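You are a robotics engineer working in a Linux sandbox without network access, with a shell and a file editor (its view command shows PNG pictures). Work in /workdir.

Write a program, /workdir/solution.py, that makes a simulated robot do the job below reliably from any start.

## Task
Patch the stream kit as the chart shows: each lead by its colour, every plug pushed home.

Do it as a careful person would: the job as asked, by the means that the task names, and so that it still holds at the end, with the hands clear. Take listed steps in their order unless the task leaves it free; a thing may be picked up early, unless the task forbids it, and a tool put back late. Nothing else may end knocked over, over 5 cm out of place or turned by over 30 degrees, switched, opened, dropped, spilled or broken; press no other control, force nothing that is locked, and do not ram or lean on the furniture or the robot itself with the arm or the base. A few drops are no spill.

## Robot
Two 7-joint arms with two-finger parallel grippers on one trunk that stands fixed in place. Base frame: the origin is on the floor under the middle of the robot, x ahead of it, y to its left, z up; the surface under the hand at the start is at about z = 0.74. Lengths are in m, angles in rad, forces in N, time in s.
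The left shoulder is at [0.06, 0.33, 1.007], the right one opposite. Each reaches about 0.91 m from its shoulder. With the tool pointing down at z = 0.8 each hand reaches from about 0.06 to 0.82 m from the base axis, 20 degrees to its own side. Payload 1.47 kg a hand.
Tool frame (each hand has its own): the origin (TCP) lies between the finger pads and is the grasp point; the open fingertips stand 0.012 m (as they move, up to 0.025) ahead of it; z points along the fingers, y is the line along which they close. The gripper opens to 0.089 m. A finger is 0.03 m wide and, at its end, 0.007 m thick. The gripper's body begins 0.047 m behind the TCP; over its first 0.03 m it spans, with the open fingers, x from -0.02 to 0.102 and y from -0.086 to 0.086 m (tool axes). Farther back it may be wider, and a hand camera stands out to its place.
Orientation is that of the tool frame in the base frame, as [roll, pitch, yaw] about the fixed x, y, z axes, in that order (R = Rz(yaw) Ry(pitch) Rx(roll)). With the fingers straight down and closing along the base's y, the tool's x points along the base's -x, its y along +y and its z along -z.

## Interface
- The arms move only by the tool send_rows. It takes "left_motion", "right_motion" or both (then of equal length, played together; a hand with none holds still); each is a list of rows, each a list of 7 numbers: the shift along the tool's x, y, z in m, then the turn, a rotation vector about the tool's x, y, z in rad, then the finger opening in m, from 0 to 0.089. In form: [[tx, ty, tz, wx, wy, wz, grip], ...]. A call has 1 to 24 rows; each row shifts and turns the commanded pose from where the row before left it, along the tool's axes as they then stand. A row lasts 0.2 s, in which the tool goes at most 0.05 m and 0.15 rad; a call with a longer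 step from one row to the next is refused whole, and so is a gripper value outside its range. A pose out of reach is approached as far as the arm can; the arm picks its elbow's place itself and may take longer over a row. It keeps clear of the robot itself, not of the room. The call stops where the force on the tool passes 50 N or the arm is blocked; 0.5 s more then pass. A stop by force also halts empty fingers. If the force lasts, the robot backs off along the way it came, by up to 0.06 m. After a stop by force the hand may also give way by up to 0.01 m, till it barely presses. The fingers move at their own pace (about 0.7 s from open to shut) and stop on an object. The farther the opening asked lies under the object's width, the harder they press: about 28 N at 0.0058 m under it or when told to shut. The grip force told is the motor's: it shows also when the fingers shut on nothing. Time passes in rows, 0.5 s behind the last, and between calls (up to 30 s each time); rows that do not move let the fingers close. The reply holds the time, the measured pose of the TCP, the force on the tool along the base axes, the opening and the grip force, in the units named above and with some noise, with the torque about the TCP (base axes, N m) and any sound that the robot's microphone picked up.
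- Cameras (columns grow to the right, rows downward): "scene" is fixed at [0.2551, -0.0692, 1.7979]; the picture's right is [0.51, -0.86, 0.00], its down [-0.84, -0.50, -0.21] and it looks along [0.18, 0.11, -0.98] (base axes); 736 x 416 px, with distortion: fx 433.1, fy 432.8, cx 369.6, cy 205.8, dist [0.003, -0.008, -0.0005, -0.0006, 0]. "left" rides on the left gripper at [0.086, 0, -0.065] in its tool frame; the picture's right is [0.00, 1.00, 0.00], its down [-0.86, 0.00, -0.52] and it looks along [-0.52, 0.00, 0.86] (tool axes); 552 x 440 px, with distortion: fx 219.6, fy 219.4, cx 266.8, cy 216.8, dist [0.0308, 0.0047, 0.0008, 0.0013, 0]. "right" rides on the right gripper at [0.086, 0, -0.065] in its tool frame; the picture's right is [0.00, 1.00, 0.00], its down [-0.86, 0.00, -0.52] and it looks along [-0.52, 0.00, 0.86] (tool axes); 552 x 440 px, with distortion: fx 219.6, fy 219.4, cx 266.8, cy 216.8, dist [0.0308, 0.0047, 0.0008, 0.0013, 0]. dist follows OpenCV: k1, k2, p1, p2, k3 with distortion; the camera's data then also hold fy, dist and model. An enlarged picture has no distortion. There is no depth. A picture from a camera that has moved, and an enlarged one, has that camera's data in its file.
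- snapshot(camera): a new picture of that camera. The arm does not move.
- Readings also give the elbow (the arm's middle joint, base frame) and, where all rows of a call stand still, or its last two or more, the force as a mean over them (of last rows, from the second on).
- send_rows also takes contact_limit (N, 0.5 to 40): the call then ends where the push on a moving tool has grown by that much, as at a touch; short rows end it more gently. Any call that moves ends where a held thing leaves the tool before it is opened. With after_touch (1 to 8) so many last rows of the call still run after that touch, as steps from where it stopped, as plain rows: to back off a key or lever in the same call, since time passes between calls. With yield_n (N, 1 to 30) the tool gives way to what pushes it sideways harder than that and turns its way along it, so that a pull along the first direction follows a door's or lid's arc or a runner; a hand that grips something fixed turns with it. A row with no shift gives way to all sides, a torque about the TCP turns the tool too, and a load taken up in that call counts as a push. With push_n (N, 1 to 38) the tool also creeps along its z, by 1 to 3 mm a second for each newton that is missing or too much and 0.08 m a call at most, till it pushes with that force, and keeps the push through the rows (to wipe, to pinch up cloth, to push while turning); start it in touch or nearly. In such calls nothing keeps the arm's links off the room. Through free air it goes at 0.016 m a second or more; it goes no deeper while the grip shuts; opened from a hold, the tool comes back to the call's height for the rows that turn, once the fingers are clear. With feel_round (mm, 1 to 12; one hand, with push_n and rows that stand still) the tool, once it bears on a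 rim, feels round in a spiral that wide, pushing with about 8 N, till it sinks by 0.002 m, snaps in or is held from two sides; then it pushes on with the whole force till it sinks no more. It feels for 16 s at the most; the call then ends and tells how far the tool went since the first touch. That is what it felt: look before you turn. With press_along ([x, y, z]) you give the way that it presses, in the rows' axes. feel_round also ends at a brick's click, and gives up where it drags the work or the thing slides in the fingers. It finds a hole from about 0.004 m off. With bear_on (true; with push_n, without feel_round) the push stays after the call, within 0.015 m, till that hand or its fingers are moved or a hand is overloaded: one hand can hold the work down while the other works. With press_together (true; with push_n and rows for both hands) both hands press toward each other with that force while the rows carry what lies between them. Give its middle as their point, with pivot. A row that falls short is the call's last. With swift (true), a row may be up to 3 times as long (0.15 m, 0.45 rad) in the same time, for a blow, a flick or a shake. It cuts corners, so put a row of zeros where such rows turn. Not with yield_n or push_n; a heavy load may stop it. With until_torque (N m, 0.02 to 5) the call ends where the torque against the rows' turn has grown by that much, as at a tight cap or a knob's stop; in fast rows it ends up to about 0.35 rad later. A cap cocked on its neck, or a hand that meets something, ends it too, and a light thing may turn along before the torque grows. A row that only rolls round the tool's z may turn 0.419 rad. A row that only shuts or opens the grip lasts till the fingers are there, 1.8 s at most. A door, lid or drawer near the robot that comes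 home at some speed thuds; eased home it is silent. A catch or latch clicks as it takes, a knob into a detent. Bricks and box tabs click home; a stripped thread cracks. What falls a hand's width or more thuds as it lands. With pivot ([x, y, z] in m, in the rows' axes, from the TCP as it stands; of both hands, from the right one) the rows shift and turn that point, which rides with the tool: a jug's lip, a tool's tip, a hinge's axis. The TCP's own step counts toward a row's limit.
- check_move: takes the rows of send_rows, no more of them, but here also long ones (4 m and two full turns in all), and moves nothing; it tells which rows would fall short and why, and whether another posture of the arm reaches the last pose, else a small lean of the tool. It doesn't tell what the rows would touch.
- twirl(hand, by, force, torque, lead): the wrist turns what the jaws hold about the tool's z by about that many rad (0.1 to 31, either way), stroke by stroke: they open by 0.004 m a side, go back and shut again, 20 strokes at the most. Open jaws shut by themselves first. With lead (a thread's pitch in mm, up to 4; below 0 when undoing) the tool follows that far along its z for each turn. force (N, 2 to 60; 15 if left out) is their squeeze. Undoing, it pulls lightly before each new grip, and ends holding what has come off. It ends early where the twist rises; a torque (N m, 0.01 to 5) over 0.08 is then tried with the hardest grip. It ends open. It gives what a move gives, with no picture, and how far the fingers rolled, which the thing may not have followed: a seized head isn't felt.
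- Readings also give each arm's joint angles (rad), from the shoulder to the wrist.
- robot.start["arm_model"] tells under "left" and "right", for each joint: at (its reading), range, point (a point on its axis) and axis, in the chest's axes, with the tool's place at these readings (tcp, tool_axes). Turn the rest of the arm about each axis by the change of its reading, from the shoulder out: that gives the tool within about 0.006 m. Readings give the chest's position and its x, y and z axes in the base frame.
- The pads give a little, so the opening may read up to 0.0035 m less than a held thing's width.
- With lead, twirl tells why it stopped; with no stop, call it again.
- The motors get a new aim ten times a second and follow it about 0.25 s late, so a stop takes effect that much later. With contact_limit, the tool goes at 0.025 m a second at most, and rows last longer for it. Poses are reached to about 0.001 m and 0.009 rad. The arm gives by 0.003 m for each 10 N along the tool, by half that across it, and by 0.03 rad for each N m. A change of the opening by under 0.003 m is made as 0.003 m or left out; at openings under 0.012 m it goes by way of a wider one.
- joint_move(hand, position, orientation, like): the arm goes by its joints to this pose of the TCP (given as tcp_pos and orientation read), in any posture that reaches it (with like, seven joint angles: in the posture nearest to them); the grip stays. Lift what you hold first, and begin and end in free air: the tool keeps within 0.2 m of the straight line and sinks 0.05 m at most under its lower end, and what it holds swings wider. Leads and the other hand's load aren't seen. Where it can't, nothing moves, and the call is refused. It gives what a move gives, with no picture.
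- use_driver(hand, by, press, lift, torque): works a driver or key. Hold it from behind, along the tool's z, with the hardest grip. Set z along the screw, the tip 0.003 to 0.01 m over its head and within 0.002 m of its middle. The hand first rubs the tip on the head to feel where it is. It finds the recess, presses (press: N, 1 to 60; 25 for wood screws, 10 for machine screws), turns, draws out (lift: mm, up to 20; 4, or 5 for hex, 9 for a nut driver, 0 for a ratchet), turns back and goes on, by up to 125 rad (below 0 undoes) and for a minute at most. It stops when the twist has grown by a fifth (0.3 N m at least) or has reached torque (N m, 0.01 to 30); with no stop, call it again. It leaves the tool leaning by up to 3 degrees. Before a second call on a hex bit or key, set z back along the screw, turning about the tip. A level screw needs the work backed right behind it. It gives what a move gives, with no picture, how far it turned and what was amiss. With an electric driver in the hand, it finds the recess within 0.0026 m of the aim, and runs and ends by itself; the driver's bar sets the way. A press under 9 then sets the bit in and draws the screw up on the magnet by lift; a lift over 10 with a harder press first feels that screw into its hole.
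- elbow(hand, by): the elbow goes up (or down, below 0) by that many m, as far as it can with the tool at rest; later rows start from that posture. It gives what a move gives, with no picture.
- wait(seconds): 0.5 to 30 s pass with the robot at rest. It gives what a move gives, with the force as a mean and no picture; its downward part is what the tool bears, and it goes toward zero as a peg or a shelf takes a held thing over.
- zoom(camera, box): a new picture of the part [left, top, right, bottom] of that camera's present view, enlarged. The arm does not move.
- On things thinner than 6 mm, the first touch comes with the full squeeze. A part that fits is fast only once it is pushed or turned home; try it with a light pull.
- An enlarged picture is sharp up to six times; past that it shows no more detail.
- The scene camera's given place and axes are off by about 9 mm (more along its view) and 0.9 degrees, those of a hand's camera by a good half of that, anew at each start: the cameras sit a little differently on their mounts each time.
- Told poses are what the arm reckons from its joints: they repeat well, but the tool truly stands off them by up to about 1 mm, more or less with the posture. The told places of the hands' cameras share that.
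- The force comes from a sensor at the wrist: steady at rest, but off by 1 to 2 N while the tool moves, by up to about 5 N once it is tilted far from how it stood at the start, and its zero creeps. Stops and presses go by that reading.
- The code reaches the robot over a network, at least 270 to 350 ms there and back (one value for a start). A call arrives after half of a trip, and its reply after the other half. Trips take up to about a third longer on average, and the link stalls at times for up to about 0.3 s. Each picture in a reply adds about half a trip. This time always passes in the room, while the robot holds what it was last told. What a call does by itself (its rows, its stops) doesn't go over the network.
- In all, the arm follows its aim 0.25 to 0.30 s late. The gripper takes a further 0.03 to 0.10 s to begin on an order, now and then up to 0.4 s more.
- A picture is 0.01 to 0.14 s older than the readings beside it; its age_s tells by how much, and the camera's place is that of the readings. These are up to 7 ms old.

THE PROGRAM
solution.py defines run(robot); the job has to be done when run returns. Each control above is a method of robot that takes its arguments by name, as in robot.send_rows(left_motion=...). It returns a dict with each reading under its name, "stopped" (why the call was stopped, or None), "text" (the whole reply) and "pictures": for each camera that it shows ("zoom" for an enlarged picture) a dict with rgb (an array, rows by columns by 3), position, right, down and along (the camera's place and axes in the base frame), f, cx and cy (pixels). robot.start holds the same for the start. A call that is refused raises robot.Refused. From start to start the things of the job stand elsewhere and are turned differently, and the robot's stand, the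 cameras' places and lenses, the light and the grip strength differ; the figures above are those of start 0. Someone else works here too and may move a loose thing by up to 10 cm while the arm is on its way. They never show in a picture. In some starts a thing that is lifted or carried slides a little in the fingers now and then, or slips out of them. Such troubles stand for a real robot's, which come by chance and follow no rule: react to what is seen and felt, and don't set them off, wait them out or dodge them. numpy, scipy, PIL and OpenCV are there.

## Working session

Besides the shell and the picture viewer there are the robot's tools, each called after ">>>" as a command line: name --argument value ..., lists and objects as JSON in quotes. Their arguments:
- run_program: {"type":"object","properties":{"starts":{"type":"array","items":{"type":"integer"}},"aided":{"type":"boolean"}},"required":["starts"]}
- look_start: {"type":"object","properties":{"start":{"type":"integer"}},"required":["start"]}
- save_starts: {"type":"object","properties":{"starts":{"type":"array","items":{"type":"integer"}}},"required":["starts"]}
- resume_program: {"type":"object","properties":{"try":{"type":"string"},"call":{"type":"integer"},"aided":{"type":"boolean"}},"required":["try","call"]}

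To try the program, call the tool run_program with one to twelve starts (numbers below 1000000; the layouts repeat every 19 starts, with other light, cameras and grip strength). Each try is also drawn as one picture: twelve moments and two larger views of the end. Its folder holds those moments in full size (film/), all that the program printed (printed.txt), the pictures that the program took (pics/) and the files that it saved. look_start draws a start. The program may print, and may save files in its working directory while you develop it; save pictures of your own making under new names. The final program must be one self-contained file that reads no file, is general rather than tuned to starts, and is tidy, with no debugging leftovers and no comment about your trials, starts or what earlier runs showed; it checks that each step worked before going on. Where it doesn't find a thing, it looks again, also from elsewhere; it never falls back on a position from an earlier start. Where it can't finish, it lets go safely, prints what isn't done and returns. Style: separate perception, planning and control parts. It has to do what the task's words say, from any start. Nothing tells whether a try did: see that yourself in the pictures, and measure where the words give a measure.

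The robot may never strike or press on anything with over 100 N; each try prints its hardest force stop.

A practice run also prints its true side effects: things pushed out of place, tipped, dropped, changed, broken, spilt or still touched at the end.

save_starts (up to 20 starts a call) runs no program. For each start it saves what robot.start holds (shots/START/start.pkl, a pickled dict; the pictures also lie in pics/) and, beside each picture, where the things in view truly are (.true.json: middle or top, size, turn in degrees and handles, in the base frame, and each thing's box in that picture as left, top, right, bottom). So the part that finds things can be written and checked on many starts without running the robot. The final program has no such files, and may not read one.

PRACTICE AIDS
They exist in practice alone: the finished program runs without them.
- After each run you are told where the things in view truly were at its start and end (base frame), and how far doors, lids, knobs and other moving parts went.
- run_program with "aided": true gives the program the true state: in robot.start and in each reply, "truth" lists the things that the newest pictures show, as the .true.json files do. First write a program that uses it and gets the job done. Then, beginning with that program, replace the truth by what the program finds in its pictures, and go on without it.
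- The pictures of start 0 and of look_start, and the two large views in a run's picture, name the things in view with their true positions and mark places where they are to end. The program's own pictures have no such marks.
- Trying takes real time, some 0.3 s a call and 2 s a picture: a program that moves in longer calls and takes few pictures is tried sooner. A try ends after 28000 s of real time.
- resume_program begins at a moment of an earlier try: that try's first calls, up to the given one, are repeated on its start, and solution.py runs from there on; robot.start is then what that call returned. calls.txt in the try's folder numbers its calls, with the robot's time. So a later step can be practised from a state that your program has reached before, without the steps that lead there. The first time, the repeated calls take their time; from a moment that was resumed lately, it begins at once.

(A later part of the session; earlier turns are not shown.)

```bash
cd /workdir && cat src/4_plan.py
```

```text
# ======================================================================================
# Planning
# ======================================================================================

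RELEASE_OPENING = 20 * MM
CAP_OPENING = 24 * MM
APPROACH = 0.16 * UP
BEFORE_SOCKET = np.array([-0.025, 0, 0.03])
AWKWARD = 3.0  # the cost of a plan above which laying the plug elsewhere is considered


class Chain:
    """An arm's kinematics, for many postures at once."""

    def __init__(self, model, chest):
        self.at = np.array(model["at"])
        self.low, self.high = np.array(model["range"]).T
        self.low[5] = 0.31  # the arm keeps its wrist bent
        points = chest.place(np.array([*model["point"], model["tcp"]]))
        self.shoulder, self.links = points[0], np.diff(points, axis=0)
        self.axes = unit(np.array(model["axis"]) @ chest.R.T)
        self.tool = chest.R @ np.array(model["tool_axes"]).T
        self.skews = np.array([np.cross(np.eye(3), axis) for axis in self.axes])

    def forward(self, q):
        """Tool places, tool axes, joint places and joint axes."""
        angles = (q - self.at)[..., None, None]
        turns = np.eye(3) + np.sin(angles) * self.skews + (1 - np.cos(angles)) * (self.skews @ self.skews)
        p, R = np.tile(self.shoulder, (len(q), 1)), np.tile(np.eye(3), (len(q), 1, 1))
        joints, axes = [], []
        for i, link in enumerate(self.links):
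            joints.append(p)
            axes.append(R @ self.axes[i])
            R = R @ turns[:, i]
            p = p + R @ link
        return p, R @ self.tool, np.stack(joints, 1), np.stack(axes, 1)

    def solve(self, pose, q, rounds):
        """Postures for the pose, grown from q, and their room to the joint limits (below 0: none)."""
        for i in range(rounds):
            p, R, joints, axes = self.forward(q)
            error = np.c_[pose.p - p, 0.15 * np.cross(R, pose.R, axis=-2).sum(-1)]
            jacobian = np.concatenate([np.cross(axes, p[:, None] - joints), 0.3 * axes], 2)
            inverse = jacobian @ np.linalg.inv(jacobian.transpose(0, 2, 1) @ jacobian + 1e-4 * np.eye(6))
            ease = np.maximum(0, self.low + 0.5 - q) - np.maximum(0, q - self.high + 0.5)
            ease = (ease - 0.06 * q * [1, 0, 1, 0, 1, 0, 0]) * (i < rounds - 3)
            step = ease + np.einsum("nij,nj->ni", inverse, error - np.einsum("nij,ni->nj", jacobian, ease))
            q = np.clip(q + step / np.maximum(1, np.abs(step).max(1, keepdims=True) / 0.35), self.low, self.high)
        p, R, joints, _ = self.forward(q)
        reached = np.linalg.norm(pose.p - p, axis=1) + 0.1 * np.linalg.norm(pose.R - R, axis=(1, 2)) < 3 * MM
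        elbow_up = joints[:, 3, 2] > self.shoulder[2] + 0.03
        return q, np.where(reached & elbow_up, np.minimum(q - self.low, self.high - q).min(1), -1)

    def postures(self, pose, near):
        """Distinct postures for the pose; roomy ones and those like the near one come first."""
        bearing = azimuth_of(pose.p - self.shoulder) * self.axes[0, 2]
        seeds = [(bearing + swing, 0, -swing, 2.1, roll, 1.3, twist)
                 for swing, roll, twist in product((-0.8, 0.8), (-0.9, 0.9), (-2.4, -0.8, 0.8, 2.4))]
        q, room = self.solve(pose, np.array([near, *seeds]), 36)
        cost = strain(room) + 0.12 * np.abs(q - near).sum(1)
        kept = []
        for i in np.argsort(cost):
            if room[i] > 0.02 and all(np.abs(q[i] - other).max() > 0.5 for other in kept):
                kept.append(q[i])
        return np.array(kept).reshape(-1, 7)

    def follow(self, poses, q):
        """The least room to the joint limits along the poses, for each starting posture."""
        least = np.full(len(q), np.inf)
        for pose in poses:
            q, room = self.solve(pose, q, 9)
            least = np.minimum(least, room)
        return least


def strain(room):
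    """The cost of coming this near to a joint limit."""
    return np.where(room > 0.02, 12 * np.maximum(0, 0.35 - room) ** 2, np.inf)


class Bench:
    """What stands firm: table, devices, chart and the plugs in their sockets."""

    def __init__(self, kit, filled):
        self.kit, self.filled = kit, set(filled)
        posts = [(-8, 8, SOCKET_Y[name] - 8, SOCKET_Y[name] + 8, 0, 42) for name in filled]
        self.solids = np.array(KIT_SOLIDS + posts) * MM
        chart_x = CHART_FOOT + CHART_LEAN * (CHART_TOP + DEVICE_HEIGHT)
        lines = [np.linspace((chart_x, -0.4, CHART_TOP), (chart_x, 0.8, CHART_TOP), 80)]
        for corners in box_corners(self.solids).reshape(-1, 8, 3):
            for a, b in ((0, 1), (2, 3), (4, 5), (6, 7), (1, 3), (3, 7), (7, 5), (5, 1)):
                count = 2 + int(np.linalg.norm(corners[a] - corners[b]) / (5 * MM))
                lines.append(np.linspace(corners[a], corners[b], count))
        self.edges = kit.place(np.concatenate(lines))

    def distance(self, points):
        """How far the points are from the devices, the seated plugs and the chart."""
        local = self.kit.local(points)
        before_chart = CHART_FOOT + CHART_LEAN * (local[:, 2] + DEVICE_HEIGHT) - local[:, 0]
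        return np.minimum(box_distance(local, self.solids), np.maximum(before_chart, local[:, 2] - CHART_TOP))

    def anchor_of(self, colour):
        """Where this lead's cord is fixed, if one of its plugs is in."""
        return next((self.kit.socket(name) + 0.04 * UP for name in PATCH_CHART[colour] if name in self.filled), None)

    def floor_under(self, point):
        """The height of the table or of the device that carries something at this point."""
        local = self.kit.local(point)
        over_device = box_distance(local[None] * [1, 1, 0] - MM * UP, np.array(KIT_SOLIDS) * MM)[0] < 8 * MM
        return self.kit.p[2] if over_device and local[2] > -2 * MM else self.kit.table

    def clearance(self, pose, opening):
        """How far the hand keeps from everything firm; the fingertips may come down to the table."""
        boxes = hand_boxes(opening)
        corners = box_corners(boxes)
        corners = pose.place(np.stack([corners, corners * [1, -1, 1]], 1).reshape(-1, 3))
        gaps = [self.distance(corners).min(), corners[32:, 2].min() - self.kit.table]
        near = self.edges[np.linalg.norm(self.edges - pose.place(-0.12 * UP), axis=1) < 0.2]
        return min(gaps + [hand_distance(pose, boxes, near).min(initial=1.0)])

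    def way_up(self, pose, opening, height):
        """Poses that lift the hand by this much, first drawing it off what it may be touching."""
        if self.clearance(pose, opening) > 4 * MM:
            return [pose.shifted(height * UP)]
        steps = [pose.shifted(3 * MM * (level(azimuth) + UP)) for azimuth in np.arange(0, 360, 45) * DEG]
        aside = max(steps, key=lambda step: self.clearance(step, opening))
        return [aside, aside.shifted(height * UP)]


def fingertip_height(pose):
    return pose.place(FINGER_HEEL * [[1, 1, 1], [-1, 1, 1]])[:, 2].min()


def hand_distance(pose, boxes, points):
    local = pose.local(points)
    local[:, 1] = np.abs(local[:, 1])
    return box_distance(local, boxes)


def tightness(gap, wanted):
    """A cost that grows as a gap falls below the wanted one, and forbids a collision."""
    return np.inf if gap < 1 * MM else 1.5 * max(0, 1 - gap / wanted) ** 2


def viewpoint(target, back, side, distance, heading, mount):
    """The hand's pose that looks at the target from this far, above the fingers in the picture.

    The camera stands off the vertical by the angle back along the heading and by side to its left.
    """
    offset = unit(UP + np.tan(back) * level(heading) + np.tan(side) * level(heading + 90 * DEG))
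    R = tool_axes(heading, back - 11 * DEG)
    return Pose(target + distance * offset - R @ mount.p, R)


class Clutter:
    """The loose plugs and cords around a plug, leaving out the stretch of its own cord that is given."""

    def __init__(self, survey, target, own_cord=()):
        balls = [(plug.at(s), GRIP_RADIUS if s < GRIP_LENGTH - 4 * MM else 4 * MM)
                 for plug in survey.plugs if plug is not target for s in np.arange(4 * MM, plug.shape.length, 4 * MM)]
        self.balls = np.array([ball for ball, _ in balls]).reshape(-1, 3)
        self.radii = np.array([radius for _, radius in balls])
        own = survey.cords[target.colour]
        for point in own_cord:
            own = own[np.linalg.norm((own - point) * [1, 1, 0.5], axis=1) > 7 * MM]
        self.foreign = np.concatenate([cord for colour, cord in survey.cords.items() if colour != target.colour])
        self.cords = np.concatenate([own, self.foreign])

    def cords_near(self, point, reach):
        return self.cords[np.linalg.norm(self.cords - point, axis=1) < reach]

    def plug_gap(self, pose, boxes):
        return (hand_distance(pose, boxes, self.balls) - self.radii).min(initial=1.0)

    def cord_count(self, pose, boxes, cords):
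        return np.sum(np.clip((CORD_RADIUS + 0.7 * MM - hand_distance(pose, boxes, cords)) / (2 * MM), 0, 1))

    def finger_cost(self, entry, opening, shut, width):
        """For what the fingers land on, and what they sweep up as they close."""
        fingers, closed = hand_boxes(opening)[:2], hand_boxes(width + 3 * MM)[:1]
        way, cords = [entry.shifted(lift * MM * UP) for lift in (0, 6, 14, 25)], self.cords_near(shut.p, 0.06)
        gap = min(self.plug_gap(pose, fingers) for pose in way)
        landed = max(self.cord_count(pose, fingers, cords) for pose in way)
        swept = self.cord_count(shut, closed, cords)
        return (2 * tightness(min(gap, self.plug_gap(shut, closed) + 3 * MM) + 2 * MM, 6 * MM)
                + 3 * np.tanh(landed / 4) + 1.5 * np.tanh(swept / 4))

    def body_cost(self, pose, opening):
        """For the cords that the rest of the hand presses down on its way, or that could hook round a finger."""
        body, cords = hand_boxes(opening)[2:], self.cords_near(pose.p, 0.25)
        if self.plug_gap(pose, body) < 0:
            return np.inf
        way = [pose.shifted(lift * MM * UP) for lift in (0, 15, 35, 60)]
        throat = np.array([(-13, 13, 0, opening / MM / 2 + 4, -50, 2)]) * MM
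        return (sum(0.4 * np.tanh(self.cord_count(passed, body, cords) / 8) for passed in way)
                + 5 * np.tanh(max(self.cord_count(passed, throat, self.foreign) for passed in way) / 15))


@dataclass(frozen=True)
class Grasp:
    """The open fingers come down at entry, and close on something this wide while the hand moves over to shut.

    Where they close on the cord, slack is the cord's length from there to the plug, which is taken as straight.
    """
    plug: Plug
    shut: Pose
    width: float = 2 * GRIP_RADIUS
    slack: float = 0.0
    entry: Pose = None
    opening: float = None
    cost: float = 0.0

    @property
    def held(self):
        """The plug in the tool frame, once the fingers have centred it."""
        plug = self.plug.seen_from(self.shut)
        axis = unit(plug.axis * [1, 0, 1])
        return Plug(plug.colour, plug.at(PINCH) * [1, 0, 1] - PINCH * axis, axis)

    @property
    def spot(self):
        return self.shut.place(FINGER_HEEL * [0, 0, 1])

    def following(self, plug):
        """The same grasp on the plug where it lies now."""
        swing = turn((azimuth_of(plug.axis) - azimuth_of(self.plug.axis)) * UP)
        old, new = self.plug.at(PINCH), plug.at(PINCH) * [1, 1, 0] + self.plug.at(PINCH) * UP
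        entry, shut = (Pose(new + swing @ (pose.p - old), swing @ pose.R) for pose in (self.entry, self.shut))
        return replace(self, plug=plug, entry=entry, shut=shut)


def with_entry(grasp, bench, clutter, extra):
    """The grasp with the cheapest opening and sideways offset for the fingers to come down; None if there is none."""
    if bench.clearance(grasp.shut, grasp.width) < 1 * MM:
        return None
    best = replace(grasp, cost=np.inf)
    for play, offset, cost in [(18, 0, 0), (18, 4, 0.15), (18, -4, 0.15), (12, 0, 0.15), (12, 3, 0.4), (12, -3, 0.4),
                               (12, 4.3, 0.6), (12, -4.3, 0.6), (7, 0, 0.6), (6, 1.5, 0.9), (6, -1.5, 0.9)]:
        entry, opening = grasp.shut.shifted(offset * MM * grasp.shut.R[:, 1]), grasp.width + play * MM + extra
        cost += grasp.cost
        if cost < best.cost:
            cost += tightness(bench.clearance(entry, opening), 6 * MM)
        if cost < best.cost:
            cost += clutter.finger_cost(entry, opening, grasp.shut, grasp.width)
        if cost < best.cost:
            best = replace(grasp, entry=entry, opening=opening, cost=cost)
    if np.isfinite(best.cost):
        best = replace(best, cost=best.cost + clutter.body_cost(best.entry, best.opening))
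    return best if np.isfinite(best.cost) else None


def slanted_grasps(plug, clutter, bench):
    """Grasps from behind, with the hand slanting down, from which the plug can go into a socket."""
    rise = np.arcsin(plug.axis[2])
    depths = {5.8 * MM: 0, 2 * MM: 0.4} if plug.shape.keyed else {5.8 * MM: 0}
    for slant, skew, depth in product(np.array([30, 37, 44, 52, 62]) * DEG, np.array([0, -15, 15]) * DEG, depths):
        angle = slant + rise
        if not 22 * DEG < angle < 47 * DEG:
            continue
        R = tool_axes(azimuth_of(plug.axis) + skew, slant - 90 * DEG)
        toe = np.interp(angle, [30 * DEG, 45 * DEG], [24.5 * MM, 26 * MM])
        heel = plug.at(toe - 30 * MM * np.sin(angle)) - depth * unit(UP - plug.axis[2] * plug.axis)
        heel[2] = max(heel[2], bench.floor_under(heel) + 1.7 * MM)
        cost = 3 * abs(angle - 32 * DEG) + 3 * abs(skew) + depths[depth]
        yield with_entry(Grasp(plug, Pose(heel - R @ FINGER_HEEL, R), cost=cost), bench, clutter, abs(skew) * 20 * MM)


def pinches(plug, survey, bench):
    """Grasps from above that serve to lay a plug somewhere else: by its grip, by its bare end or by its cord."""
    step = 8 * MM
    cord = survey.cord_behind(plug, step)
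    clutter = Clutter(survey, plug, cord)

    def pinch(lying, point, heading, lean, cost, width, slack=0.0, depth=9 * MM, extra=0.0):
        R = tool_axes(azimuth_of(lying.axis) + heading, lean)
        pose = Pose(point - R @ (FINGER_HEEL * [-0.6 * np.sign(lean), 0, 1]), R)
        height = max(point[2] - depth, bench.floor_under(point) + 1.1 * MM)
        grasp = Grasp(lying, pose.shifted((height - fingertip_height(pose)) * UP), width, slack, cost=cost)
        return with_entry(grasp, bench, clutter, extra)

    for about, (depth, cost) in product((0, np.pi), ((9 * MM, 0), (2.2 * MM, 0.3))):
        for s, lean in [(13, 0), (13, -0.45), (13, 0.45), (3, 0), (24, 0), (-6, 0), (35, 0)]:
            yield pinch(plug, plug.at(s * MM), about, lean, cost + 0.3 * abs(lean) + 0.025 * abs(s - 13),
                        2 * GRIP_RADIUS, depth=depth)
        yield pinch(plug, plug.at(GRIP_LENGTH + 17.5 * MM), about, 0, cost + 0.9, plug.shape.end_width, depth=depth)
    for i, about, lean, skew in product((2, 3, 4, 6, 8, 11, 15, 20), (0, np.pi), (0, -0.45, 0.45), (0, -0.4, 0.4)):
        if i + 1 < len(cord):
            course = level(azimuth_of(cord[i - 1] - cord[i + 1]))
            straight = Plug(plug.colour, cord[i] + (i * step + BOOT_LENGTH) * course, course)
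            yield pinch(straight, cord[i], about + skew, lean, 0.9 + 9 * i * step + abs(skew) + 0.8 * abs(lean),
                        2 * CORD_RADIUS, i * step, extra=2 * MM + abs(skew) * 20 * MM)


def free_places(plug, survey, bench, name):
    """Places (with their costs) where the plug would lie free and handy, within reach of its other end."""
    kit, anchor = survey.kit, bench.anchor_of(plug.colour)
    clutter = Clutter(survey, plug, survey.cord_behind(plug, 8 * MM))
    places = []
    for x, dy, azimuth in product(np.arange(-0.09, -0.205, -0.016), np.arange(-0.12, 0.13, 0.03), (75, 100, 125)):
        place = lying_at(plug.colour, kit, x, kit.local(plug.middle)[1] + dy, azimuth * DEG)
        if anchor is not None and np.linalg.norm(place.rear - anchor) > 0.7 * CORD_LENGTH:
            continue
        crowding = [np.clip(1 - place.distance(points, -0.03, 0.06).min(initial=1.0) / room, 0, 1)
                    for points, room in ((clutter.balls, 0.04), (clutter.cords, 0.03))]
        unseen = np.mean([not view.shows(place.middle, 20) for view in survey.views])
        places.append((4 * crowding[0] + 2 * crowding[1] + unseen + 2 * np.linalg.norm(place.middle - plug.middle)
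                       + 0.5 * np.linalg.norm(place.axis - plug.axis) + abs(place.middle[1] - kit.socket(name)[1])
                       + 12 * max(0, x + 0.11), place))
    places = [(cost + min([4] + [grasp.cost for grasp in slanted_grasps(place, clutter, bench) if grasp]), place)
              for cost, place in sorted(places, key=lambda option: option[0])[:14]]
    return sorted(places, key=lambda option: option[0])


def lying_at(colour, kit, x, y, azimuth):
    """A plug on the table, by the place of its middle and its azimuth in the kit's frame."""
    middle, axis = kit.place(np.array([x, y, GRIP_RADIUS - DEVICE_HEIGHT])), level(azimuth + kit.yaw)
    return Plug(colour, middle - axis * shape_of(colour).coloured / 2, axis)


def laying_way(start, grasp, place, bench):
    """Poses that lay the grasped plug at the place; one that hangs by its cord is drawn out backward."""
    down = grasp.following(place).shut
    above_plug = 0 if grasp.slack else fingertip_height(grasp.shut) - grasp.plug.middle[2] + GRIP_RADIUS
    down = down.shifted((bench.kit.table + max(above_plug + 0.5 * MM, 1.5 * MM) - fingertip_height(down)) * UP)
    lift = min(0.06 + 0.8 * grasp.slack, 0.16)
    return [*bench.way_up(start, grasp.width, lift), down.shifted(lift * (UP + 0.6 * place.axis * (grasp.slack > 0))), down]


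def upright(held, heading, tip):
    """The hand's pose in which the held plug points straight down with its tip at this place."""
    R = tool_axes(heading, np.arctan2(held.axis[0], held.axis[2]))
    R = turn(np.cross(R @ held.axis, -UP)) @ R
    return Pose(tip - R @ held.tip, R)


def home_depth(shape):
    return shape.length - GRIP_LENGTH


def backed_off(pose):
    """Where the opened fingers have left an upright plug."""
    return pose.shifted(28 * MM * level(azimuth_of(pose.R[:, 0])) + 22 * MM * UP)


def along(way, step, angle):
    return [pose for a, b in zip(way, way[1:]) for pose in a.way_to(b, step, angle)]


def carry_way(start, held, heading, name, bench):
    """Poses that bring the held plug from the start to just before and above its socket, or None.

    The plug crosses high over the other cords, and so that its own cord stays slack and trails in front of the row.
    """
    kit, socket, anchor = bench.kit, bench.kit.socket(name), bench.anchor_of(held.colour)
    x, y, _ = kit.local(start.place(held.middle)) - kit.local(socket)
    if y > 0.04:
        stops = [(-0.02, y, 0.1), (-0.02, 0, 0.1)]
    elif anchor is not None and socket[1] - anchor[1] > CORD_LENGTH / 2:
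        stops = [(min(x, -0.07), min(y, -0.06), 0.085), (-0.07, -0.06, 0.085)]
    else:
        stops = [(min(x, -0.08), y, 0.1), (-0.08, 0, 0.1)]
    risen = start.shifted(max(0, socket[2] + 0.09 - fingertip_height(start)) * UP)
    way = [risen] + [upright(held, heading, socket + kit.R @ stop) for stop in (*stops, BEFORE_SOCKET)]
    gaps = [min(bench.clearance(pose, 2 * GRIP_RADIUS), bench.distance(pose.place(held.tip)[None])[0])
            for pose in along(way, 0.04, 0.25)]
    return way if min(gaps) > 8 * MM else None


def routes(start, held, name, bench, wide=False):
    """The headings in which the hand can bring the held plug home and let go, with their costs and ways.

    A keyed plug has its wide side along the row; wide tells whether that side lies across the jaws.
    """
    if held.shape.keyed:
        headings = {180: 0} if wide else {90: 0, 270: 2}
    else:
        headings = {95: 0, 112: 0.1, 135: 0.3, 155: 0.6, 180: 0.9, 210: 1.2, 245: 1.5}
    tip, found = bench.kit.socket(name) - home_depth(held.shape) * UP, []
    for heading, cost in headings.items():
        heading = heading * DEG + bench.kit.yaw
        home = upright(held, heading, tip + 3 * MM * UP)
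        gap = min(bench.clearance(pose, RELEASE_OPENING) for pose in (home, backed_off(home), home.shifted(0.04 * UP)))
        way = carry_way(start, held, heading, name, bench) if gap > 1 * MM else None
        if way is not None:
            found.append((cost + tightness(gap, 9 * MM), heading, [start, *way, home]))
    return sorted(found, key=lambda route: route[0])


def rocking_turns(angle):
    """Small turns that lean an upright plug over by this angle, once round, and back."""
    tilts = np.array([0 * UP, 0 * UP] + [angle * level(a) for a in np.linspace(0, 2 * np.pi, 13)] + [0 * UP, 0 * UP])
    return np.diff((tilts[:-1] + tilts[1:]) / 2, axis=0)


def cap_poses(plug, bench):
    """Poses, the roomiest first, in which the nearly closed fingertips stand on the rear of an upright plug."""
    options = []
    for heading in np.array([95, 135, 180, 225, 265]) * DEG:
        R = tool_axes(heading + bench.kit.yaw, 14 * DEG)
        pose = Pose(plug.rear - R @ (FINGER_HEEL * [0.2, 0, 1]), R)
        beside, home = pose.shifted(-10 * MM * UP), pose.shifted((bench.kit.p[2] + GRIP_LENGTH - plug.rear[2]) * UP)
        gap = min(bench.clearance(passed, CAP_OPENING) for passed in (backed_off(beside), beside, home))
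        options.append((tightness(gap, 12 * MM) + 0.1 * heading, pose))
    return [pose for cost, pose in sorted(options, key=lambda option: option[0]) if np.isfinite(cost)]


def first_end(plugs, marked):
    """Of a lead's two loose plugs, the one to begin with, or None.

    That is the one with the other on its left: stood upright, it lets the lead's bend fall to the front.
    Once the two have been parted, it is the one at the marked place.
    """
    if len(plugs) < 2 or min(plug.score for plug in plugs) < 0.6:
        return None
    a, b = plugs
    known = [plug for plug in plugs if marked is not None and np.linalg.norm(plug.middle - marked) < 25 * MM]
    if len(known) == 1:
        return known[0]
    return a if np.cross(a.axis + b.axis, b.middle - a.middle)[2] > 0 else b


@dataclass(frozen=True)
class Plan:
    """Which arm takes which plug, how, in what posture and along what way; place is where it lays it, if at all."""
    side: str
    plug: Plug
    grasp: Grasp
    posture: np.ndarray
    way: list
    place: Plug
    cost: float


class Planner:
    """Plans to take a plug straight to its socket or, where that is too awkward, to lay it free first."""

    def __init__(self, survey, bench, name, chains, postures):
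        self.survey, self.bench, self.name = survey, bench, name
        self.chains, self.postures = chains, postures

    def plans(self, plugs, first, wide, tried):
        """The cheapest first. A doubtful plug costs more, and so do a wrong first end and a grasp that was tried."""
        def rated(plug, grasps):
            extra = 6 * max(0, 0.8 - plug.score) + 4 * (first not in (None, plug))
            return [replace(grasp, cost=grasp.cost + extra + 2 * sum(np.linalg.norm(grasp.spot - spot) < 12 * MM
                                                                     for spot in tried))
                    for grasp in grasps if grasp is not None]

        plans = []
        for plug in plugs:
            grasps = rated(plug, slanted_grasps(plug, Clutter(self.survey, plug), self.bench))
            plans += self._followed_up(plug, grasps, lambda grasp: self._to_socket(grasp, wide))
        if min([plan.cost for plan in plans] + [np.inf]) > AWKWARD:
            for plug in plugs:
                places = free_places(plug, self.survey, self.bench, self.name)
                grasps = rated(plug, pinches(plug, self.survey, self.bench))
                plans += self._followed_up(plug, grasps, lambda grasp: self._to_table(grasp, places))
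        return sorted(plans, key=lambda plan: plan.cost)

    def _to_socket(self, grasp, wide):
        return [(cost, way, None) for cost, _, way in routes(grasp.shut, grasp.held, self.name, self.bench, wide)[:4]]

    def _to_table(self, grasp, places):
        options = ((2 + 0.5 * cost, laying_way(grasp.shut, grasp, place, self.bench), place) for cost, place in places)
        return list(islice((option for option in options if all(
            self.bench.clearance(pose, grasp.width + 8 * MM) > 2 * MM for pose in along(option[1][-3:], 0.03, 0.3))), 2))

    def _followed_up(self, plug, grasps, sequels):
        """Plans that follow a grasp up with one of its sequels (cost, way, place)."""
        plans = []
        for grasp in sorted(grasps, key=lambda grasp: grasp.cost)[:16]:
            if plans and grasp.cost > min(plan.cost for plan in plans) + 0.3:
                break
            options = sequels(grasp)
            for side, chain in self.chains.items() if options else ():
                q = chain.postures(grasp.entry.shifted(APPROACH), self.postures[side])
                for cost, way, place in options if len(q) else ():
                    costs = grasp.cost + cost + strain(chain.follow([grasp.shut, *along(way, 0.1, 0.45)], q))
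                    costs += 0.8 * np.abs(grasp.shut.p[1] + way[-1].p[1] - 2 * chain.shoulder[1])
                    plans += [Plan(side, plug, grasp, q[i], way, place, costs[i])
                              for i in np.argsort(costs)[:2] if np.isfinite(costs[i])]
        return plans
```

```bash
cd /workdir && sed -n 1,330p src/5_ctrl.py
```

```text
# ======================================================================================
# Control
# ======================================================================================

PICTURE = np.array([552, 440])
FINGER_ROW = 243  # the fingers reach up to this row of a hand camera's picture
TRAVEL_OPENING = 30 * MM
CLEAR_HEIGHT = 0.95
PROBES = [(swing * DEG, aside * MM) for swing, aside in
          ((0, 0), (3, 0), (-3, 0), (6, 0), (-6, 0), (0, 1.6), (0, -1.6), (9, 0), (-9, 0))]


class Setback(Exception):
    """A step did not work out; the job goes on from a fresh look."""


class Caught(Exception):
    """A hand cannot be moved away without force."""


class Arm:
    """One arm with its gripper and camera."""

    def __init__(self, robot, side, readings):
        self.robot, self.side, self.readings = robot, side, readings
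        start = robot.start
        self.chain = Chain(start["arm_model"][side], Pose(np.array(start["chest position"]),
                                                          np.array(start["chest axes"]).T))
        picture = start["pictures"][side]
        camera = camera_pose(picture)
        self.mount = Pose(self.pose.local(camera.p), self.pose.R.T @ camera.R)
        self.f, self.centre = picture["f"], np.array([picture["cx"], picture["cy"]])
        self.correction = np.zeros(6)
        self.opening = TRAVEL_OPENING
        self.snapped = False
        self.kit = None

    def _read(self, name):
        return np.array(self.readings[f"{self.side}_{name}"])

    @property
    def pose(self):
        return Pose(self._read("tcp_pos"), Rotation.from_euler("xyz", self._read("orientation")).as_matrix())

    @property
    def joints(self):
        return self._read("joint angles")

    @property
    def force(self):
        return self._read("ft_force")

    @property
    def width(self):
        return float(self._read("width"))

    @property
    def holds_plug(self):
        return self.width > 2 * GRIP_RADIUS - 4 * MM

    def check_hold(self):
        if not self.holds_plug:
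            raise Setback("the plug slipped out of the fingers")

    def _note(self, reply):
        self.readings.update(reply)
        self.snapped |= "snap" in reply["text"]
        return not reply["stopped"]

    def _rows(self, poses, step, angle):
        rows, last = [], self.pose
        for goal in poses:
            for pose in last.way_to(goal, step, angle):
                rows.append([*last.local(pose.p).tolist(), *turn_between(last.R, pose.R).tolist(), self.opening])
                last = pose
        return rows

    def move(self, *poses, opening=None, limit=None, step=0.035):
        """Go through the poses in straight lines. False if the move was stopped."""
        if opening is not None:
            self.opening = float(opening)
        rows = self._rows(poses, step, 0.12) + [[0.0] * 6 + [self.opening]]
        options = {"contact_limit": limit} if limit else {}
        return all(self._note(self.robot.send_rows(**{f"{self.side}_motion": rows[i:i + 24]}, **options))
                   for i in range(0, len(rows), 24))

    def draw(self, *poses, limit):
        """Go through the poses gently. A load that comes off also stops a move, so each leg gets a second try."""
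        return all(self.move(pose, limit=limit) or self.move(pose, limit=limit) for pose in poses)

    def shift(self, by, **options):
        return self.move(self.pose.shifted(by), **options)

    def grip(self, opening):
        self.opening = float(opening)
        self._note(self.robot.send_rows(**{f"{self.side}_motion": [[0.0] * 6 + [self.opening]] * 2}))

    def press(self, force, rest, turns=((0, 0, 0),) * 6, **options):
        """Push straight down with this force, easing off what pushes sideways, and rock by these turns."""
        R = self.pose.R
        rows = [[0.0] * 3 + (np.array(by, float) @ R).tolist() + [self.opening] for by in turns]
        rows[0][:3] = (0.35 * MM * (self.force - rest) * [1, 1, 0] @ R).tolist()
        return self._note(self.robot.send_rows(**{f"{self.side}_motion": rows}, push_n=force,
                                               press_along=(-UP @ R).tolist(), **options))

    def reaches(self, *poses):
        try:
            reply = self.robot.check_move(**{f"{self.side}_motion": self._rows(poses, 0.3, 0.9)})
        except self.robot.Refused:
            return False
        return "fall short" not in reply["text"]

    def swing_to(self, pose, posture):
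        """Go by the joints. False if the robot finds no way."""
        try:
            return self._note(self.robot.joint_move(
                hand=self.side, position=pose.p.tolist(), like=posture.tolist(),
                orientation=Rotation.from_matrix(pose.R).as_euler("xyz").tolist()))
        except self.robot.Refused:
            return False

    def look(self, target=None, width=305, above_fingers=True):
        """A picture that is this many of the camera's pixels wide, as nearly centred on the target as can be."""
        size = PICTURE * width / PICTURE[0]
        centre = PICTURE / 2
        if target is not None:
            local = corrected(self.mount, self.correction).local(self.pose.local(target))
            centre = self.centre + self.f * local[:2] / max(local[2], 0.01)
        limit = np.maximum([PICTURE[0], FINGER_ROW if above_fingers else PICTURE[1]], size)
        corner = np.clip(centre - size / 2, 0, limit - size)
        box = [int(v) for v in (*corner, *(corner + size))]
        picture = self.robot.zoom(camera=self.side, box=box)["pictures"]["zoom"]
        view = View(picture, self.correction)
        view.n = picture['n']  #D
        return view


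class Patcher:
    """The job, step by step."""

    def __init__(self, robot):
        readings = dict(robot.start)
        self.arms = {side: Arm(robot, side, readings) for side in ("right", "left")}
        self.colour_for = {name: colour for colour, names in PATCH_CHART.items() for name in names}
        self.order = sorted(self.colour_for, key=SOCKET_Y.get)
        self.filled = {}  # the plug that stands in each socket, as last seen
        self.snapped = set()
        self.home = set()
        self.first_ends = {}
        self.nose_wide = False
        self.last_seen = {}
        self.tried = []
        self.active = None
        self.collisions = 0

    # ---- Getting about ----

    def bench(self, arm):
        return Bench(arm.kit, self.filled)

    def park(self, arm):
        outward = np.sign(arm.chain.shoulder[1])
        self.travel(arm, Pose(np.array([0.32, 0.56 * outward, 1.08]), tool_axes(90 * DEG, 0)))

    def use(self, side):
        """The arm of this side, with the other one out of its way."""
        if self.active not in (None, side):
            self.park(self.arms[self.active])
        self.active = side
        return self.arms[side]

    def swing_is_clear(self, arm, posture):
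        if arm.kit is None:
            return np.abs(posture - arm.joints).max() < 1.0
        p, R, _, _ = arm.chain.forward(np.linspace(arm.joints, posture, 12))
        bench = self.bench(arm)
        return (p[:, 2].min() > min(p[0, 2], p[-1, 2]) - 0.02
                and all(bench.clearance(Pose(*pose), arm.opening) > 15 * MM for pose in zip(p[1:-1], R[1:-1])))

    def rise(self, arm):
        """Lift the empty hand clear of the cords. Where one is hooked on it, give way and twist it off."""
        for twist in (0.9, -1.8, 1.8, -0.9, 0):
            free, height = arm.force, CLEAR_HEIGHT - arm.pose.p[2]
            if height < 0.02 or arm.draw(*self.bench(arm).way_up(arm.pose, arm.opening, height), limit=5):
                return
            pull = unit(arm.force - free - 0.5 * UP)
            say('   HOOKED', arm.force - free)  #D
            note('hooked', view=arm.look(None, 552, above_fingers=False))  #D
            for pose in (Pose(arm.pose.p + share * pull, turn(twist * UP) @ arm.pose.R) for share in (0.06, 0.03, 0)):
                if self.bench(arm).clearance(pose, 60 * MM) > 5 * MM and fingertip_height(pose) > arm.kit.table + 0.02:
                    arm.move(pose, opening=60 * MM, limit=8)
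                    break
        raise Caught(f"a cord is caught on the {arm.side} hand")

    def swing(self, arm, pose, posture):
        """Go by the joints; a hand that is held back on the way returns, and is not sent again."""
        before, joints = arm.pose, arm.joints
        if arm.swing_to(pose, posture):
            return True
        if np.abs(arm.joints - joints).max() > 0.01:
            arm.swing_to(before, joints)
            self.collisions += 1
            if self.collisions > 2:
                raise Caught(f"the {arm.side} arm is held back again and again")
        return False

    def travel(self, arm, pose, posture=None):
        """Bring the empty hand through free air to the pose."""
        def aloft(low):
            return Pose(np.array([min(low.p[0], 0.38), low.p[1], max(low.p[2], 1.04)]), low.R)

        for goal in [posture] if posture is not None else arm.chain.postures(pose, arm.joints)[:3]:
            if not self.swing_is_clear(arm, goal):
                say('   detour')  #D
                arm.move(aloft(arm.pose))
                self.swing(arm, aloft(pose), goal)
            if self.swing(arm, pose, goal):
                return True
        return False

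    def look_from(self, arm, target, back, side, distance, heading=90, width=305):
        """Go to a viewpoint (angles in degrees) and take a picture of the target; None if out of reach."""
        for further in (0, 0.04, 0.08, 0.14):
            pose = viewpoint(target, back * DEG, side * DEG, distance + further, heading * DEG, arm.mount)
            if arm.kit is None or self.bench(arm).clearance(pose, arm.opening) > 0.025:
                return arm.look(target, width) if self.travel(arm, pose) else None
        return None

    # ---- Finding the kit ----

    def find_kit(self, arm):
        """A first, rough place of the kit: by the blue encoder, confirmed by the sockets beside it."""
        top = TABLE_HEIGHT + DEVICE_HEIGHT
        for x, y in ((0.52, -0.18), (0.52, -0.36), (0.52, 0.02), (0.42, -0.18), (0.62, -0.18), (0.52, 0.2)):
            view = self.look_from(arm, np.array([x, y, top]), 0, 14, 0.37)
            for guess in encoder_guesses(view, top) if view else ():
                close = self.look_from(arm, guess + [0, 0.04, 0], 0, 22, 0.28, width=190)
                spot = close and find_socket(close, "ENCODER IN", guess, 30 * MM)
                if spot is not None:
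                    kit = Kit(spot, np.eye(3))
                    if find_socket(close, "SWITCHER VIEW", kit.socket("SWITCHER VIEW"), 14 * MM) is not None:
                        return kit
        raise Setback("the kit was not found")

    def calibrate(self, arm, kit, names):
        """Fix the camera's mounting and the kit's place together, from sockets seen from several sides."""
        arm.kit, sightings = kit, []
        shots = [(0, 20, 0.27, 90), (35, 12, 0.23, 90), (-25, 12, 0.25, 90), (15, 15, 0.22, 130), (-10, 12, 0.24, 35),
                 (10, 10, 0.22, 90), (0, 25, 0.30, 110), (30, 10, 0.22, 95), (-15, 20, 0.26, 100)]
        for i, shot in enumerate(shots):
            view = self.look_from(arm, arm.kit.socket(names[i % len(names)]), *shot, width=170)
            for name in SOCKET_Y if view else ():
                spot = find_socket(view, name, arm.kit.socket(name), (18 if i < 3 else 12) * MM)
                if spot is not None:
                    sightings.append((view, name, spot))
        if len({id(view) for view, _, _ in sightings}) < 4:
            raise Setback(f"the {arm.side} camera saw too few sockets")
        arm.kit, arm.correction = adjust(sightings, kit)
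        say('CAL', arm.side, arm.kit.p, arm.kit.yaw, arm.correction / MM, len(sightings))  #D
        note('cal', side=arm.side, kit=arm.kit, correction=arm.correction, sightings=sightings, start=kit)  #D

    def prepare(self):
        right, left = self.arms["right"], self.arms["left"]
        for arm in (left, right):
            arm.grip(TRAVEL_OPENING)
        self.park(left)
        kit = self.find_kit(self.use("right"))
        self.calibrate(right, kit, ["SWITCHER PGM", "ENCODER NET", "SWITCHER AUX", "SWITCHER VIEW", "SWITCHER PGM",
                                    "SCREEN IN"])
        self.calibrate(self.use("left"), right.kit, ["SWITCHER IN 3", "SWITCHER IN 2", "SWITCHER IN 1",
                                                     "SWITCHER IN 3", "SWITCHER IN 2", "STAGE CAM OUT"])

    # ---- Finding a plug ----

    def looker(self, place):
        """The arm that looks at this place; the one at work keeps on while it can."""
        return self.use("left" if place[1] > {"right": 0.17, "left": -0.12}[self.active] else "right")

    def survey(self, place):
        arm = self.looker(place)
        place = np.array([place[0], place[1], arm.kit.table + 0.01])
        views = (self.look_from(arm, place, back, side, 0.33, width=270)
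                 for back, side in ((14, -8), (0, 22), (-20, -8), (-2, -28), (-4, 8), (26, 8)))
        survey = Survey(list(islice(filter(None, views), 3)), arm.kit, self.filled)
        for plug, name in product(list(survey.plugs), self.order):
            if self.colour_for[name] == plug.colour and plug.stands_at(arm.kit.socket(name)):
                self.filled[name] = plug
                survey.plugs.remove(plug)
        for colour in {plug.colour for plug in survey.plugs}:
            self.last_seen[colour] = [np.mean([plug.middle for plug in survey.plugs if plug.colour == colour], 0)]
        say('SURVEY', place, [(p.colour, p.middle.round(3).tolist(), round(azimuth_of(p.axis) / DEG), round(np.arcsin(p.axis[2]) / DEG), round(float(p.score), 2)) for p in survey.plugs])  #D
        note('survey', survey=survey, kit=arm.kit, place=place, filled=set(self.filled), side=arm.side)  #D
        return survey

    def search(self, colour):
        """Surveys that show a loose plug of this colour, with those plugs, going along the table."""
        kit = self.arms["right"].kit
        middle = np.mean([kit.socket(name) for name in PATCH_CHART[colour]], 0) + [-0.13, 0.08, -DEVICE_HEIGHT]
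        stations = [middle + [0, dy, 0] for dy in (0, 0.26, -0.26, 0.52, -0.52) if abs(middle[1] + dy) < 0.7]
        visited = []
        for station in self.last_seen.get(colour, []) + stations:
            arm = self.looker(station)
            view = self.look_from(arm, station, 0, 0, 0.36)
            spots = thick_spots(view, colour, arm.kit, self.filled) if view else []
            note('spots', view=view, colour=colour, spots=spots, kit=arm.kit)  #D
            for spot in spots:
                if all(np.linalg.norm(spot - other) > 0.08 for other in visited):
                    visited.append(np.mean([other for other in spots if np.linalg.norm(other - spot) < 0.1], 0))
                    survey = self.survey(visited[-1] - [0, 0.025, 0])
                    plugs = [plug for plug in survey.plugs if plug.colour == colour]
                    if plugs:
                        yield survey, plugs

    # ---- Taking a plug and laying it down ----

    def descend(self, arm, grasp):
        """From above: see that the plug still lies there, bring the fingers down and close them on it."""
        arm.move(grasp.entry.shifted(35 * MM * UP), opening=grasp.opening, limit=8)
        if not grasp.slack:
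            view = arm.look(grasp.plug.middle, 170, above_fingers=False)
            plug = fit_plug([view], arm.kit, grasp.plug, 4 * MM, 0.01 * MM, 0.12)
            say('   relook', round(plug.score, 2), 'moved', (plug.middle - grasp.plug.middle) / MM, round((azimuth_of(plug.axis) - azimuth_of(grasp.plug.axis)) / DEG, 1))  #D
            note('relook', view=view, plug=plug, grasp=grasp, kit=arm.kit)  #D
            if plug.score < 0.6 * grasp.plug.score or np.linalg.norm(plug.middle - grasp.plug.middle) > 12 * MM:
                raise Setback("the plug no longer lies where it was seen")
            grasp = grasp.following(plug)
        arm.move(grasp.entry.shifted(17 * MM * UP), limit=8)
        if not arm.move(grasp.entry, limit=4):
            if arm.pose.p[2] - grasp.entry.p[2] > 3 * MM:
                raise Setback("a finger landed on something")
```

```bash
cd /workdir && sed -n 331,800p src/5_ctrl.py
```

```text
            grasp = replace(grasp, shut=grasp.shut.shifted((arm.pose.p[2] + 0.7 * MM - grasp.shut.p[2]) * UP))
        arm.move(grasp.shut, opening=0)
        if abs(arm.width - grasp.width) > 2 * MM:
            arm.grip(0)
        if not -3.5 * MM < arm.width - grasp.width < (7 if grasp.plug.shape.keyed else 3.5) * MM:
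            raise Setback("the fingers did not close on the plug")
        return replace(grasp, shut=arm.pose)

    def take(self, arm, grasp):
        """Close the fingers as planned; gives the grasp as it was made."""
        self.tried.append(grasp.spot)
        try:
            return self.descend(arm, grasp)
        except Setback:
            self.let_go(arm, grasp.opening)
            raise

    def let_go(self, arm, opening):
        arm.grip(opening)
        self.rise(arm)

    def lay(self, arm, grasp, place):
        """Lay what the hand holds down at the place or, if it is held up on the way, where it came from."""
        *way, down = laying_way(arm.pose, grasp, place, self.bench(arm))
        if not arm.draw(*way, limit=6):
            say('   lay stopped')  #D
            place, down = grasp.plug, grasp.shut
            arm.draw(down.shifted((arm.pose.p[2] - down.p[2]) * UP), limit=6)
        arm.move(down, limit=4)
        note('laid', view=arm.look(place.middle, 300, above_fingers=False), grasp=grasp, place=place)  #D
        self.let_go(arm, arm.width + 13 * MM)
        self.last_seen[place.colour] = [place.middle]
        return place

    def put_aside(self, arm, grasp):
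        """Lay a plug that did not go in down again, in front of where the hand is now."""
        if not arm.holds_plug:
            self.let_go(arm, TRAVEL_OPENING)
            return grasp.plug
        x, y, _ = arm.kit.local(arm.pose.p)
        places = [lying_at(grasp.plug.colour, arm.kit, -0.12, y + dy, 90 * DEG) for dy in (0, 0.06, -0.06) if x > -0.05]
        handy = (place for place in places if arm.reaches(*laying_way(arm.pose, grasp, place, self.bench(arm))))
        return self.lay(arm, grasp, next(handy, grasp.plug))

    # ---- Plugging in ----

    def shot(self, arm, held):
        """A picture of the plug in the fingers, with the hand's pose."""
        arm.check_hold()
        view = arm.look(arm.pose.place(held.at(22 * MM)), 175, above_fingers=False)
        note('held', stage='', view=view, held=held, hand=arm.pose, kit=arm.kit)  #D
        return view, arm.pose

    def see_held(self, shots, guess):
        """The plug as it lies in the fingers now, and whether a keyed nose is wide."""
        held, wide = measure_held(shots, guess)
        say('   held', round(held.score, 2), wide, 'dtip', ((held.tip - guess.tip) / MM).round(1), 'dang', round(np.degrees(np.arcsin(held.axis[0]) - np.arcsin(guess.axis[0])), 1))  #D
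        return held, wide

    def carry(self, arm, held, name):
        """Bring the held plug, turned upright, to just before its socket; gives the hand's heading there."""
        options = []
        for cost, heading, way in routes(arm.pose, held, name, self.bench(arm), self.nose_wide):
            room = arm.chain.follow(along(way, 0.1, 0.45), arm.joints[None])
            options.append((cost + min(strain(room)[0], 3), heading, way))
        for cost, heading, way in sorted(options, key=lambda option: option[0]):
            if arm.reaches(*way[1:]):
                say('   carry', round(heading / DEG), round(cost, 2))  #D
                if not arm.move(*way[1:-1], limit=9):
                    raise Setback("the plug was held up on its way")
                return heading
        raise Setback("the arm cannot bring the plug to its socket like this")

    def sight(self, arm, guess, heading, name):
        """Bring the plug over its socket; gives the plug in the fingers and the socket, as seen on the way."""
        socket = arm.kit.socket(name)
        shots, views = [self.shot(arm, guess)], [arm.look(socket, 100, above_fingers=False)]
        arm.draw(upright(guess, heading, socket + 22 * MM * UP), upright(guess, heading, socket + 12 * MM * UP), limit=7)
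        shots.append(self.shot(arm, guess))
        held, _ = self.see_held(shots, guess)
        if held.score < 0.3:
            raise Setback("the plug lies askew in the fingers")
        socket, seen = pinpoint(views + [shots[-1][0]], name, socket)
        say('   socket off', (socket - arm.kit.socket(name)) / MM, seen, cords_across(shots[-1][0], arm.kit, socket))  #D
        return held, socket

    def touch(self, arm, held, heading, spot, rest):
        """Set the tip down lightly at this spot on the devices' top; gives how far below the spot it gets."""
        def depth():
            return spot[2] - arm.pose.place(held.tip)[2]

        arm.draw(upright(held, heading, spot + 5 * MM * UP), limit=6)
        arm.move(upright(held, heading, spot - 7 * MM * UP), limit=4, step=3 * MM)
        if depth() < 6 * MM:
            arm.press(5, rest)
        say('   tip', ((arm.pose.place(held.tip) - spot) / MM).round(1), (arm.force - rest).round(1))  #D
        arm.check_hold()
        return depth()

    def enter(self, arm, held, heading, socket, rest):
        """Feel for the socket's mouth with the tip; gives the plug in the fingers as it went in, or None.

        A keyed nose sinks only a little, so the top is touched first. That also tells how far from the
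        camera the tip is. A plug that misses has most likely swung in the fingers.
        """
        if held.shape.keyed:
            sunk = self.touch(arm, held, heading, socket - 15 * MM * arm.kit.R[:, 0], rest)
            ray = unit(held.tip - arm.mount.p)
            if abs(sunk) < 3.5 * MM:
                held = replace(held, rear=held.rear - sunk * ray / (ray @ held.axis))
            arm.shift(6 * MM * UP)
        for swing, aside in PROBES:
            trial = held.pivoted(np.array([0, swing, 0]), PINCH)
            spot = socket + aside * level(heading + 90 * DEG)
            if self.touch(arm, trial, heading, spot, rest) > (2.2 if held.shape.keyed else 5) * MM:
                say('   entered', round(swing / DEG), aside)  #D
                return trial
            arm.shift(6 * MM * UP)
        return None

    def press_home(self, arm, name, rest, most, lowest):
        """Push ever harder, and at last rock the plug, until it snaps in; then take the load off again.

        A hand that gets below the lowest height has slid along the plug.
        """
        def push(force, *turns, **options):
            going = arm.press(force, rest, *turns, **options)
            say('   push', force, len(turns), arm.force - rest, round((arm.pose.p[2] - lowest) / MM, 1), arm.snapped)  #D
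            return going and not arm.snapped and arm.pose.p[2] > lowest

        def rock(force, angle):
            pivot = arm.pose.local(arm.kit.socket(name) - 5 * MM * UP)
            return push(force, rocking_turns(angle), pivot=pivot.tolist())

        arm.snapped, force = False, 13
        for _ in range(20):
            before = arm.pose.p[2]
            if not push(force):
                break
            if before - arm.pose.p[2] < 1.2 * MM:
                if (force >= 28 and not rock(force - 5, 2 * DEG)) or (force == most and not rock(force, 4 * DEG)):
                    break
                if force == most:
                    break
                force += 5
        if arm.snapped:
            self.snapped.add(name)
        for _ in range(2):
            arm.press(2, rest)

    def plug_in(self, arm, grasp, name):
        """Bring the grasped plug to the socket and push it in."""
        arm.draw(*self.bench(arm).way_up(arm.pose, grasp.width, 0.06), limit=8)
        if arm.width > 2 * GRIP_RADIUS + 2 * MM:
            raise Setback("the plug lies askew in the fingers")
        guess = grasp.held
        held, wide = self.see_held([self.shot(arm, guess)], guess)
        if guess.shape.keyed:
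            self.nose_wide = wide
        heading = self.carry(arm, guess, name)
        for _ in range(2):
            held, socket = self.sight(arm, guess, heading, name)
            rest = arm.force
            held = self.enter(arm, held, heading, socket, rest)
            if held is not None:
                lowest = upright(held, heading, socket - (home_depth(held.shape) + 4 * MM) * UP).p[2]
                self.press_home(arm, name, rest, 33, lowest)
                note('athome', socket=socket, name=name, snapped=arm.snapped)  #D
                return
            arm.draw(upright(guess, heading, socket + arm.kit.R @ BEFORE_SOCKET), limit=7)
        raise Setback("the plug did not find the socket's mouth")

    def withdraw(self, arm, name):
        """Leave the plug in the socket, and see how it stands."""
        arm.grip(RELEASE_OPENING)
        arm.move(backed_off(arm.pose), limit=8)
        self.judge(arm, name, arm.look(arm.kit.socket(name) + 20 * MM * UP, 140, above_fingers=False))
        arm.shift(0.05 * UP + 0.02 * level(azimuth_of(arm.pose.R[:, 0])), limit=6)
        self.rise(arm)

    def judge(self, arm, name, view):
        """Note what the picture shows of this socket's plug."""
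        socket = arm.kit.socket(name)
        plug = standing_plug(view, socket, self.colour_for[name])
        note('judge', view=view, kit=arm.kit, name=name, plug=plug)  #D
        self.filled.pop(name, None)
        self.home.discard(name)
        if plug is not None:
            self.filled[name] = plug
            say('   JUDGE', name, round(plug.score, 2), round((plug.at(GRIP_LENGTH)[2] - socket[2]) / MM, 1))  #D
            if plug.at(GRIP_LENGTH)[2] - socket[2] < (3.5 if name in self.snapped else 1.2) * MM:
                self.home.add(name)
            else:
                self.snapped.discard(name)

    def carry_out(self, arm, plan, name):
        """Take the plug and put it into the socket, or lay it down; gives it where it then lies, if it does."""
        grasp = self.take(arm, plan.grasp)
        if plan.place is not None:
            return self.lay(arm, grasp, plan.place)
        try:
            self.plug_in(arm, grasp, name)
        except Setback as setback:
            print(f"{name}: {setback}")
            say('SETBACK', setback)  #D
            return self.put_aside(arm, grasp)
        self.withdraw(arm, name)
        return None

    def serve(self, name):
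        """Find a plug of the right colour and carry out the best plan for it that an arm accepts."""
        colour = self.colour_for[name]
        chains = {side: arm.chain for side, arm in self.arms.items()}
        for survey, plugs in islice(self.search(colour), 2):
            if name in self.filled:
                return self.inspect(name)
            first = first_end(plugs, self.first_ends.get(colour))
            postures = {side: arm.joints for side, arm in self.arms.items()}
            planner = Planner(survey, Bench(survey.kit, self.filled), name, chains, postures)
            for plan in planner.plans(plugs, first, self.nose_wide, self.tried)[:8]:
                say('PLAN', plan.side, 'lay' if plan.place else 'plug', 'first' if first is plan.plug else 'only' if first is None else 'OUTER', plan.plug.middle, 'width', plan.grasp.width, 'slack', plan.grasp.slack, 'open', round(plan.grasp.opening, 3), 'angle', round(np.degrees(np.arcsin(plan.grasp.held.axis[0]))), 'cost', round(plan.grasp.cost, 2), round(plan.cost, 2), plan.posture.round(2), plan.place and plan.place.middle)  #D
                arm, entry = self.use(plan.side), plan.grasp.entry
                if self.travel(arm, entry.shifted(APPROACH), plan.posture) and arm.reaches(entry, *plan.way):
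                    laid = self.carry_out(arm, plan, name)
                    if first is not None:
                        self.first_ends[colour] = (laid if laid and plan.plug is first else first).middle
                    return None
        raise Setback("no plug could be taken")

    def finish(self, name):
        """Push a plug that stands in its socket home, with the fingertips on its rear shoulder."""
        plug = self.filled[name]
        bench = Bench(self.arms[self.active].kit, set(self.filled) - {name})
        for side in sorted(self.arms, key=lambda side: abs(self.arms[side].chain.shoulder[1] - plug.rear[1])):
            for pose in cap_poses(plug, bench):
                arm, beside = self.use(side), pose.shifted(-10 * MM * UP)
                if self.travel(arm, backed_off(beside).shifted(0.1 * UP)) and arm.reaches(backed_off(beside), beside):
                    arm.move(backed_off(beside), opening=CAP_OPENING, limit=8)
                    arm.move(beside, pose.shifted(3 * MM * UP), limit=8)
                    arm.grip(9.5 * MM)
                    self.press_home(arm, name, arm.force, 38, pose.p[2] - 0.04)
                    return self.withdraw(arm, name)
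        raise Setback("the plug could not be reached")

    def inspect(self, name):
        """Look at a socket from the front, and from other sides where that shows no plug that is home."""
        socket = self.arms[self.active].kit.socket(name)
        arm = self.looker(socket)
        for back, side in ((0, 38), (30, 25), (-28, 28)):
            view = self.look_from(arm, socket + 15 * MM * UP, back, side, 0.29, width=120)
            if view is not None:
                self.judge(arm, name, view)
            if name in self.home:
                return

    def complete(self, name):
        """Work at one socket till its plug is home; give up for now when the same thing goes wrong thrice."""
        setbacks = []
        for _ in range(8):
            if name in self.home or any(setbacks.count(reason) > 2 for reason in setbacks):
                return
            say('=====', name)  #D
            try:
                self.finish(name) if name in self.filled else self.serve(name)
            except Setback as setback:
                setbacks.append(str(setback))
                print(f"{name}: {setback}")
                say('SETBACK', setback)  #D

    def patch(self):
        self.prepare()
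        for _ in range(2):
            for name in self.order:
                self.complete(name)
            for name in reversed(self.order):
                self.inspect(name)
            if len(self.home) == len(self.order):
                break
        self.park(self.arms[self.active])


def run(robot):
    robot = Proxy(robot)  #D
    patcher = Patcher(robot)
    try:
        patcher.patch()
    except (Setback, Caught) as trouble:
        print(f"Stopped: {trouble}.")
    missing = [name for name in patcher.order if name not in patcher.home]
    print(f"Not done: no plug is home in {', '.join(missing)}." if missing else "All ten plugs are home.")
```

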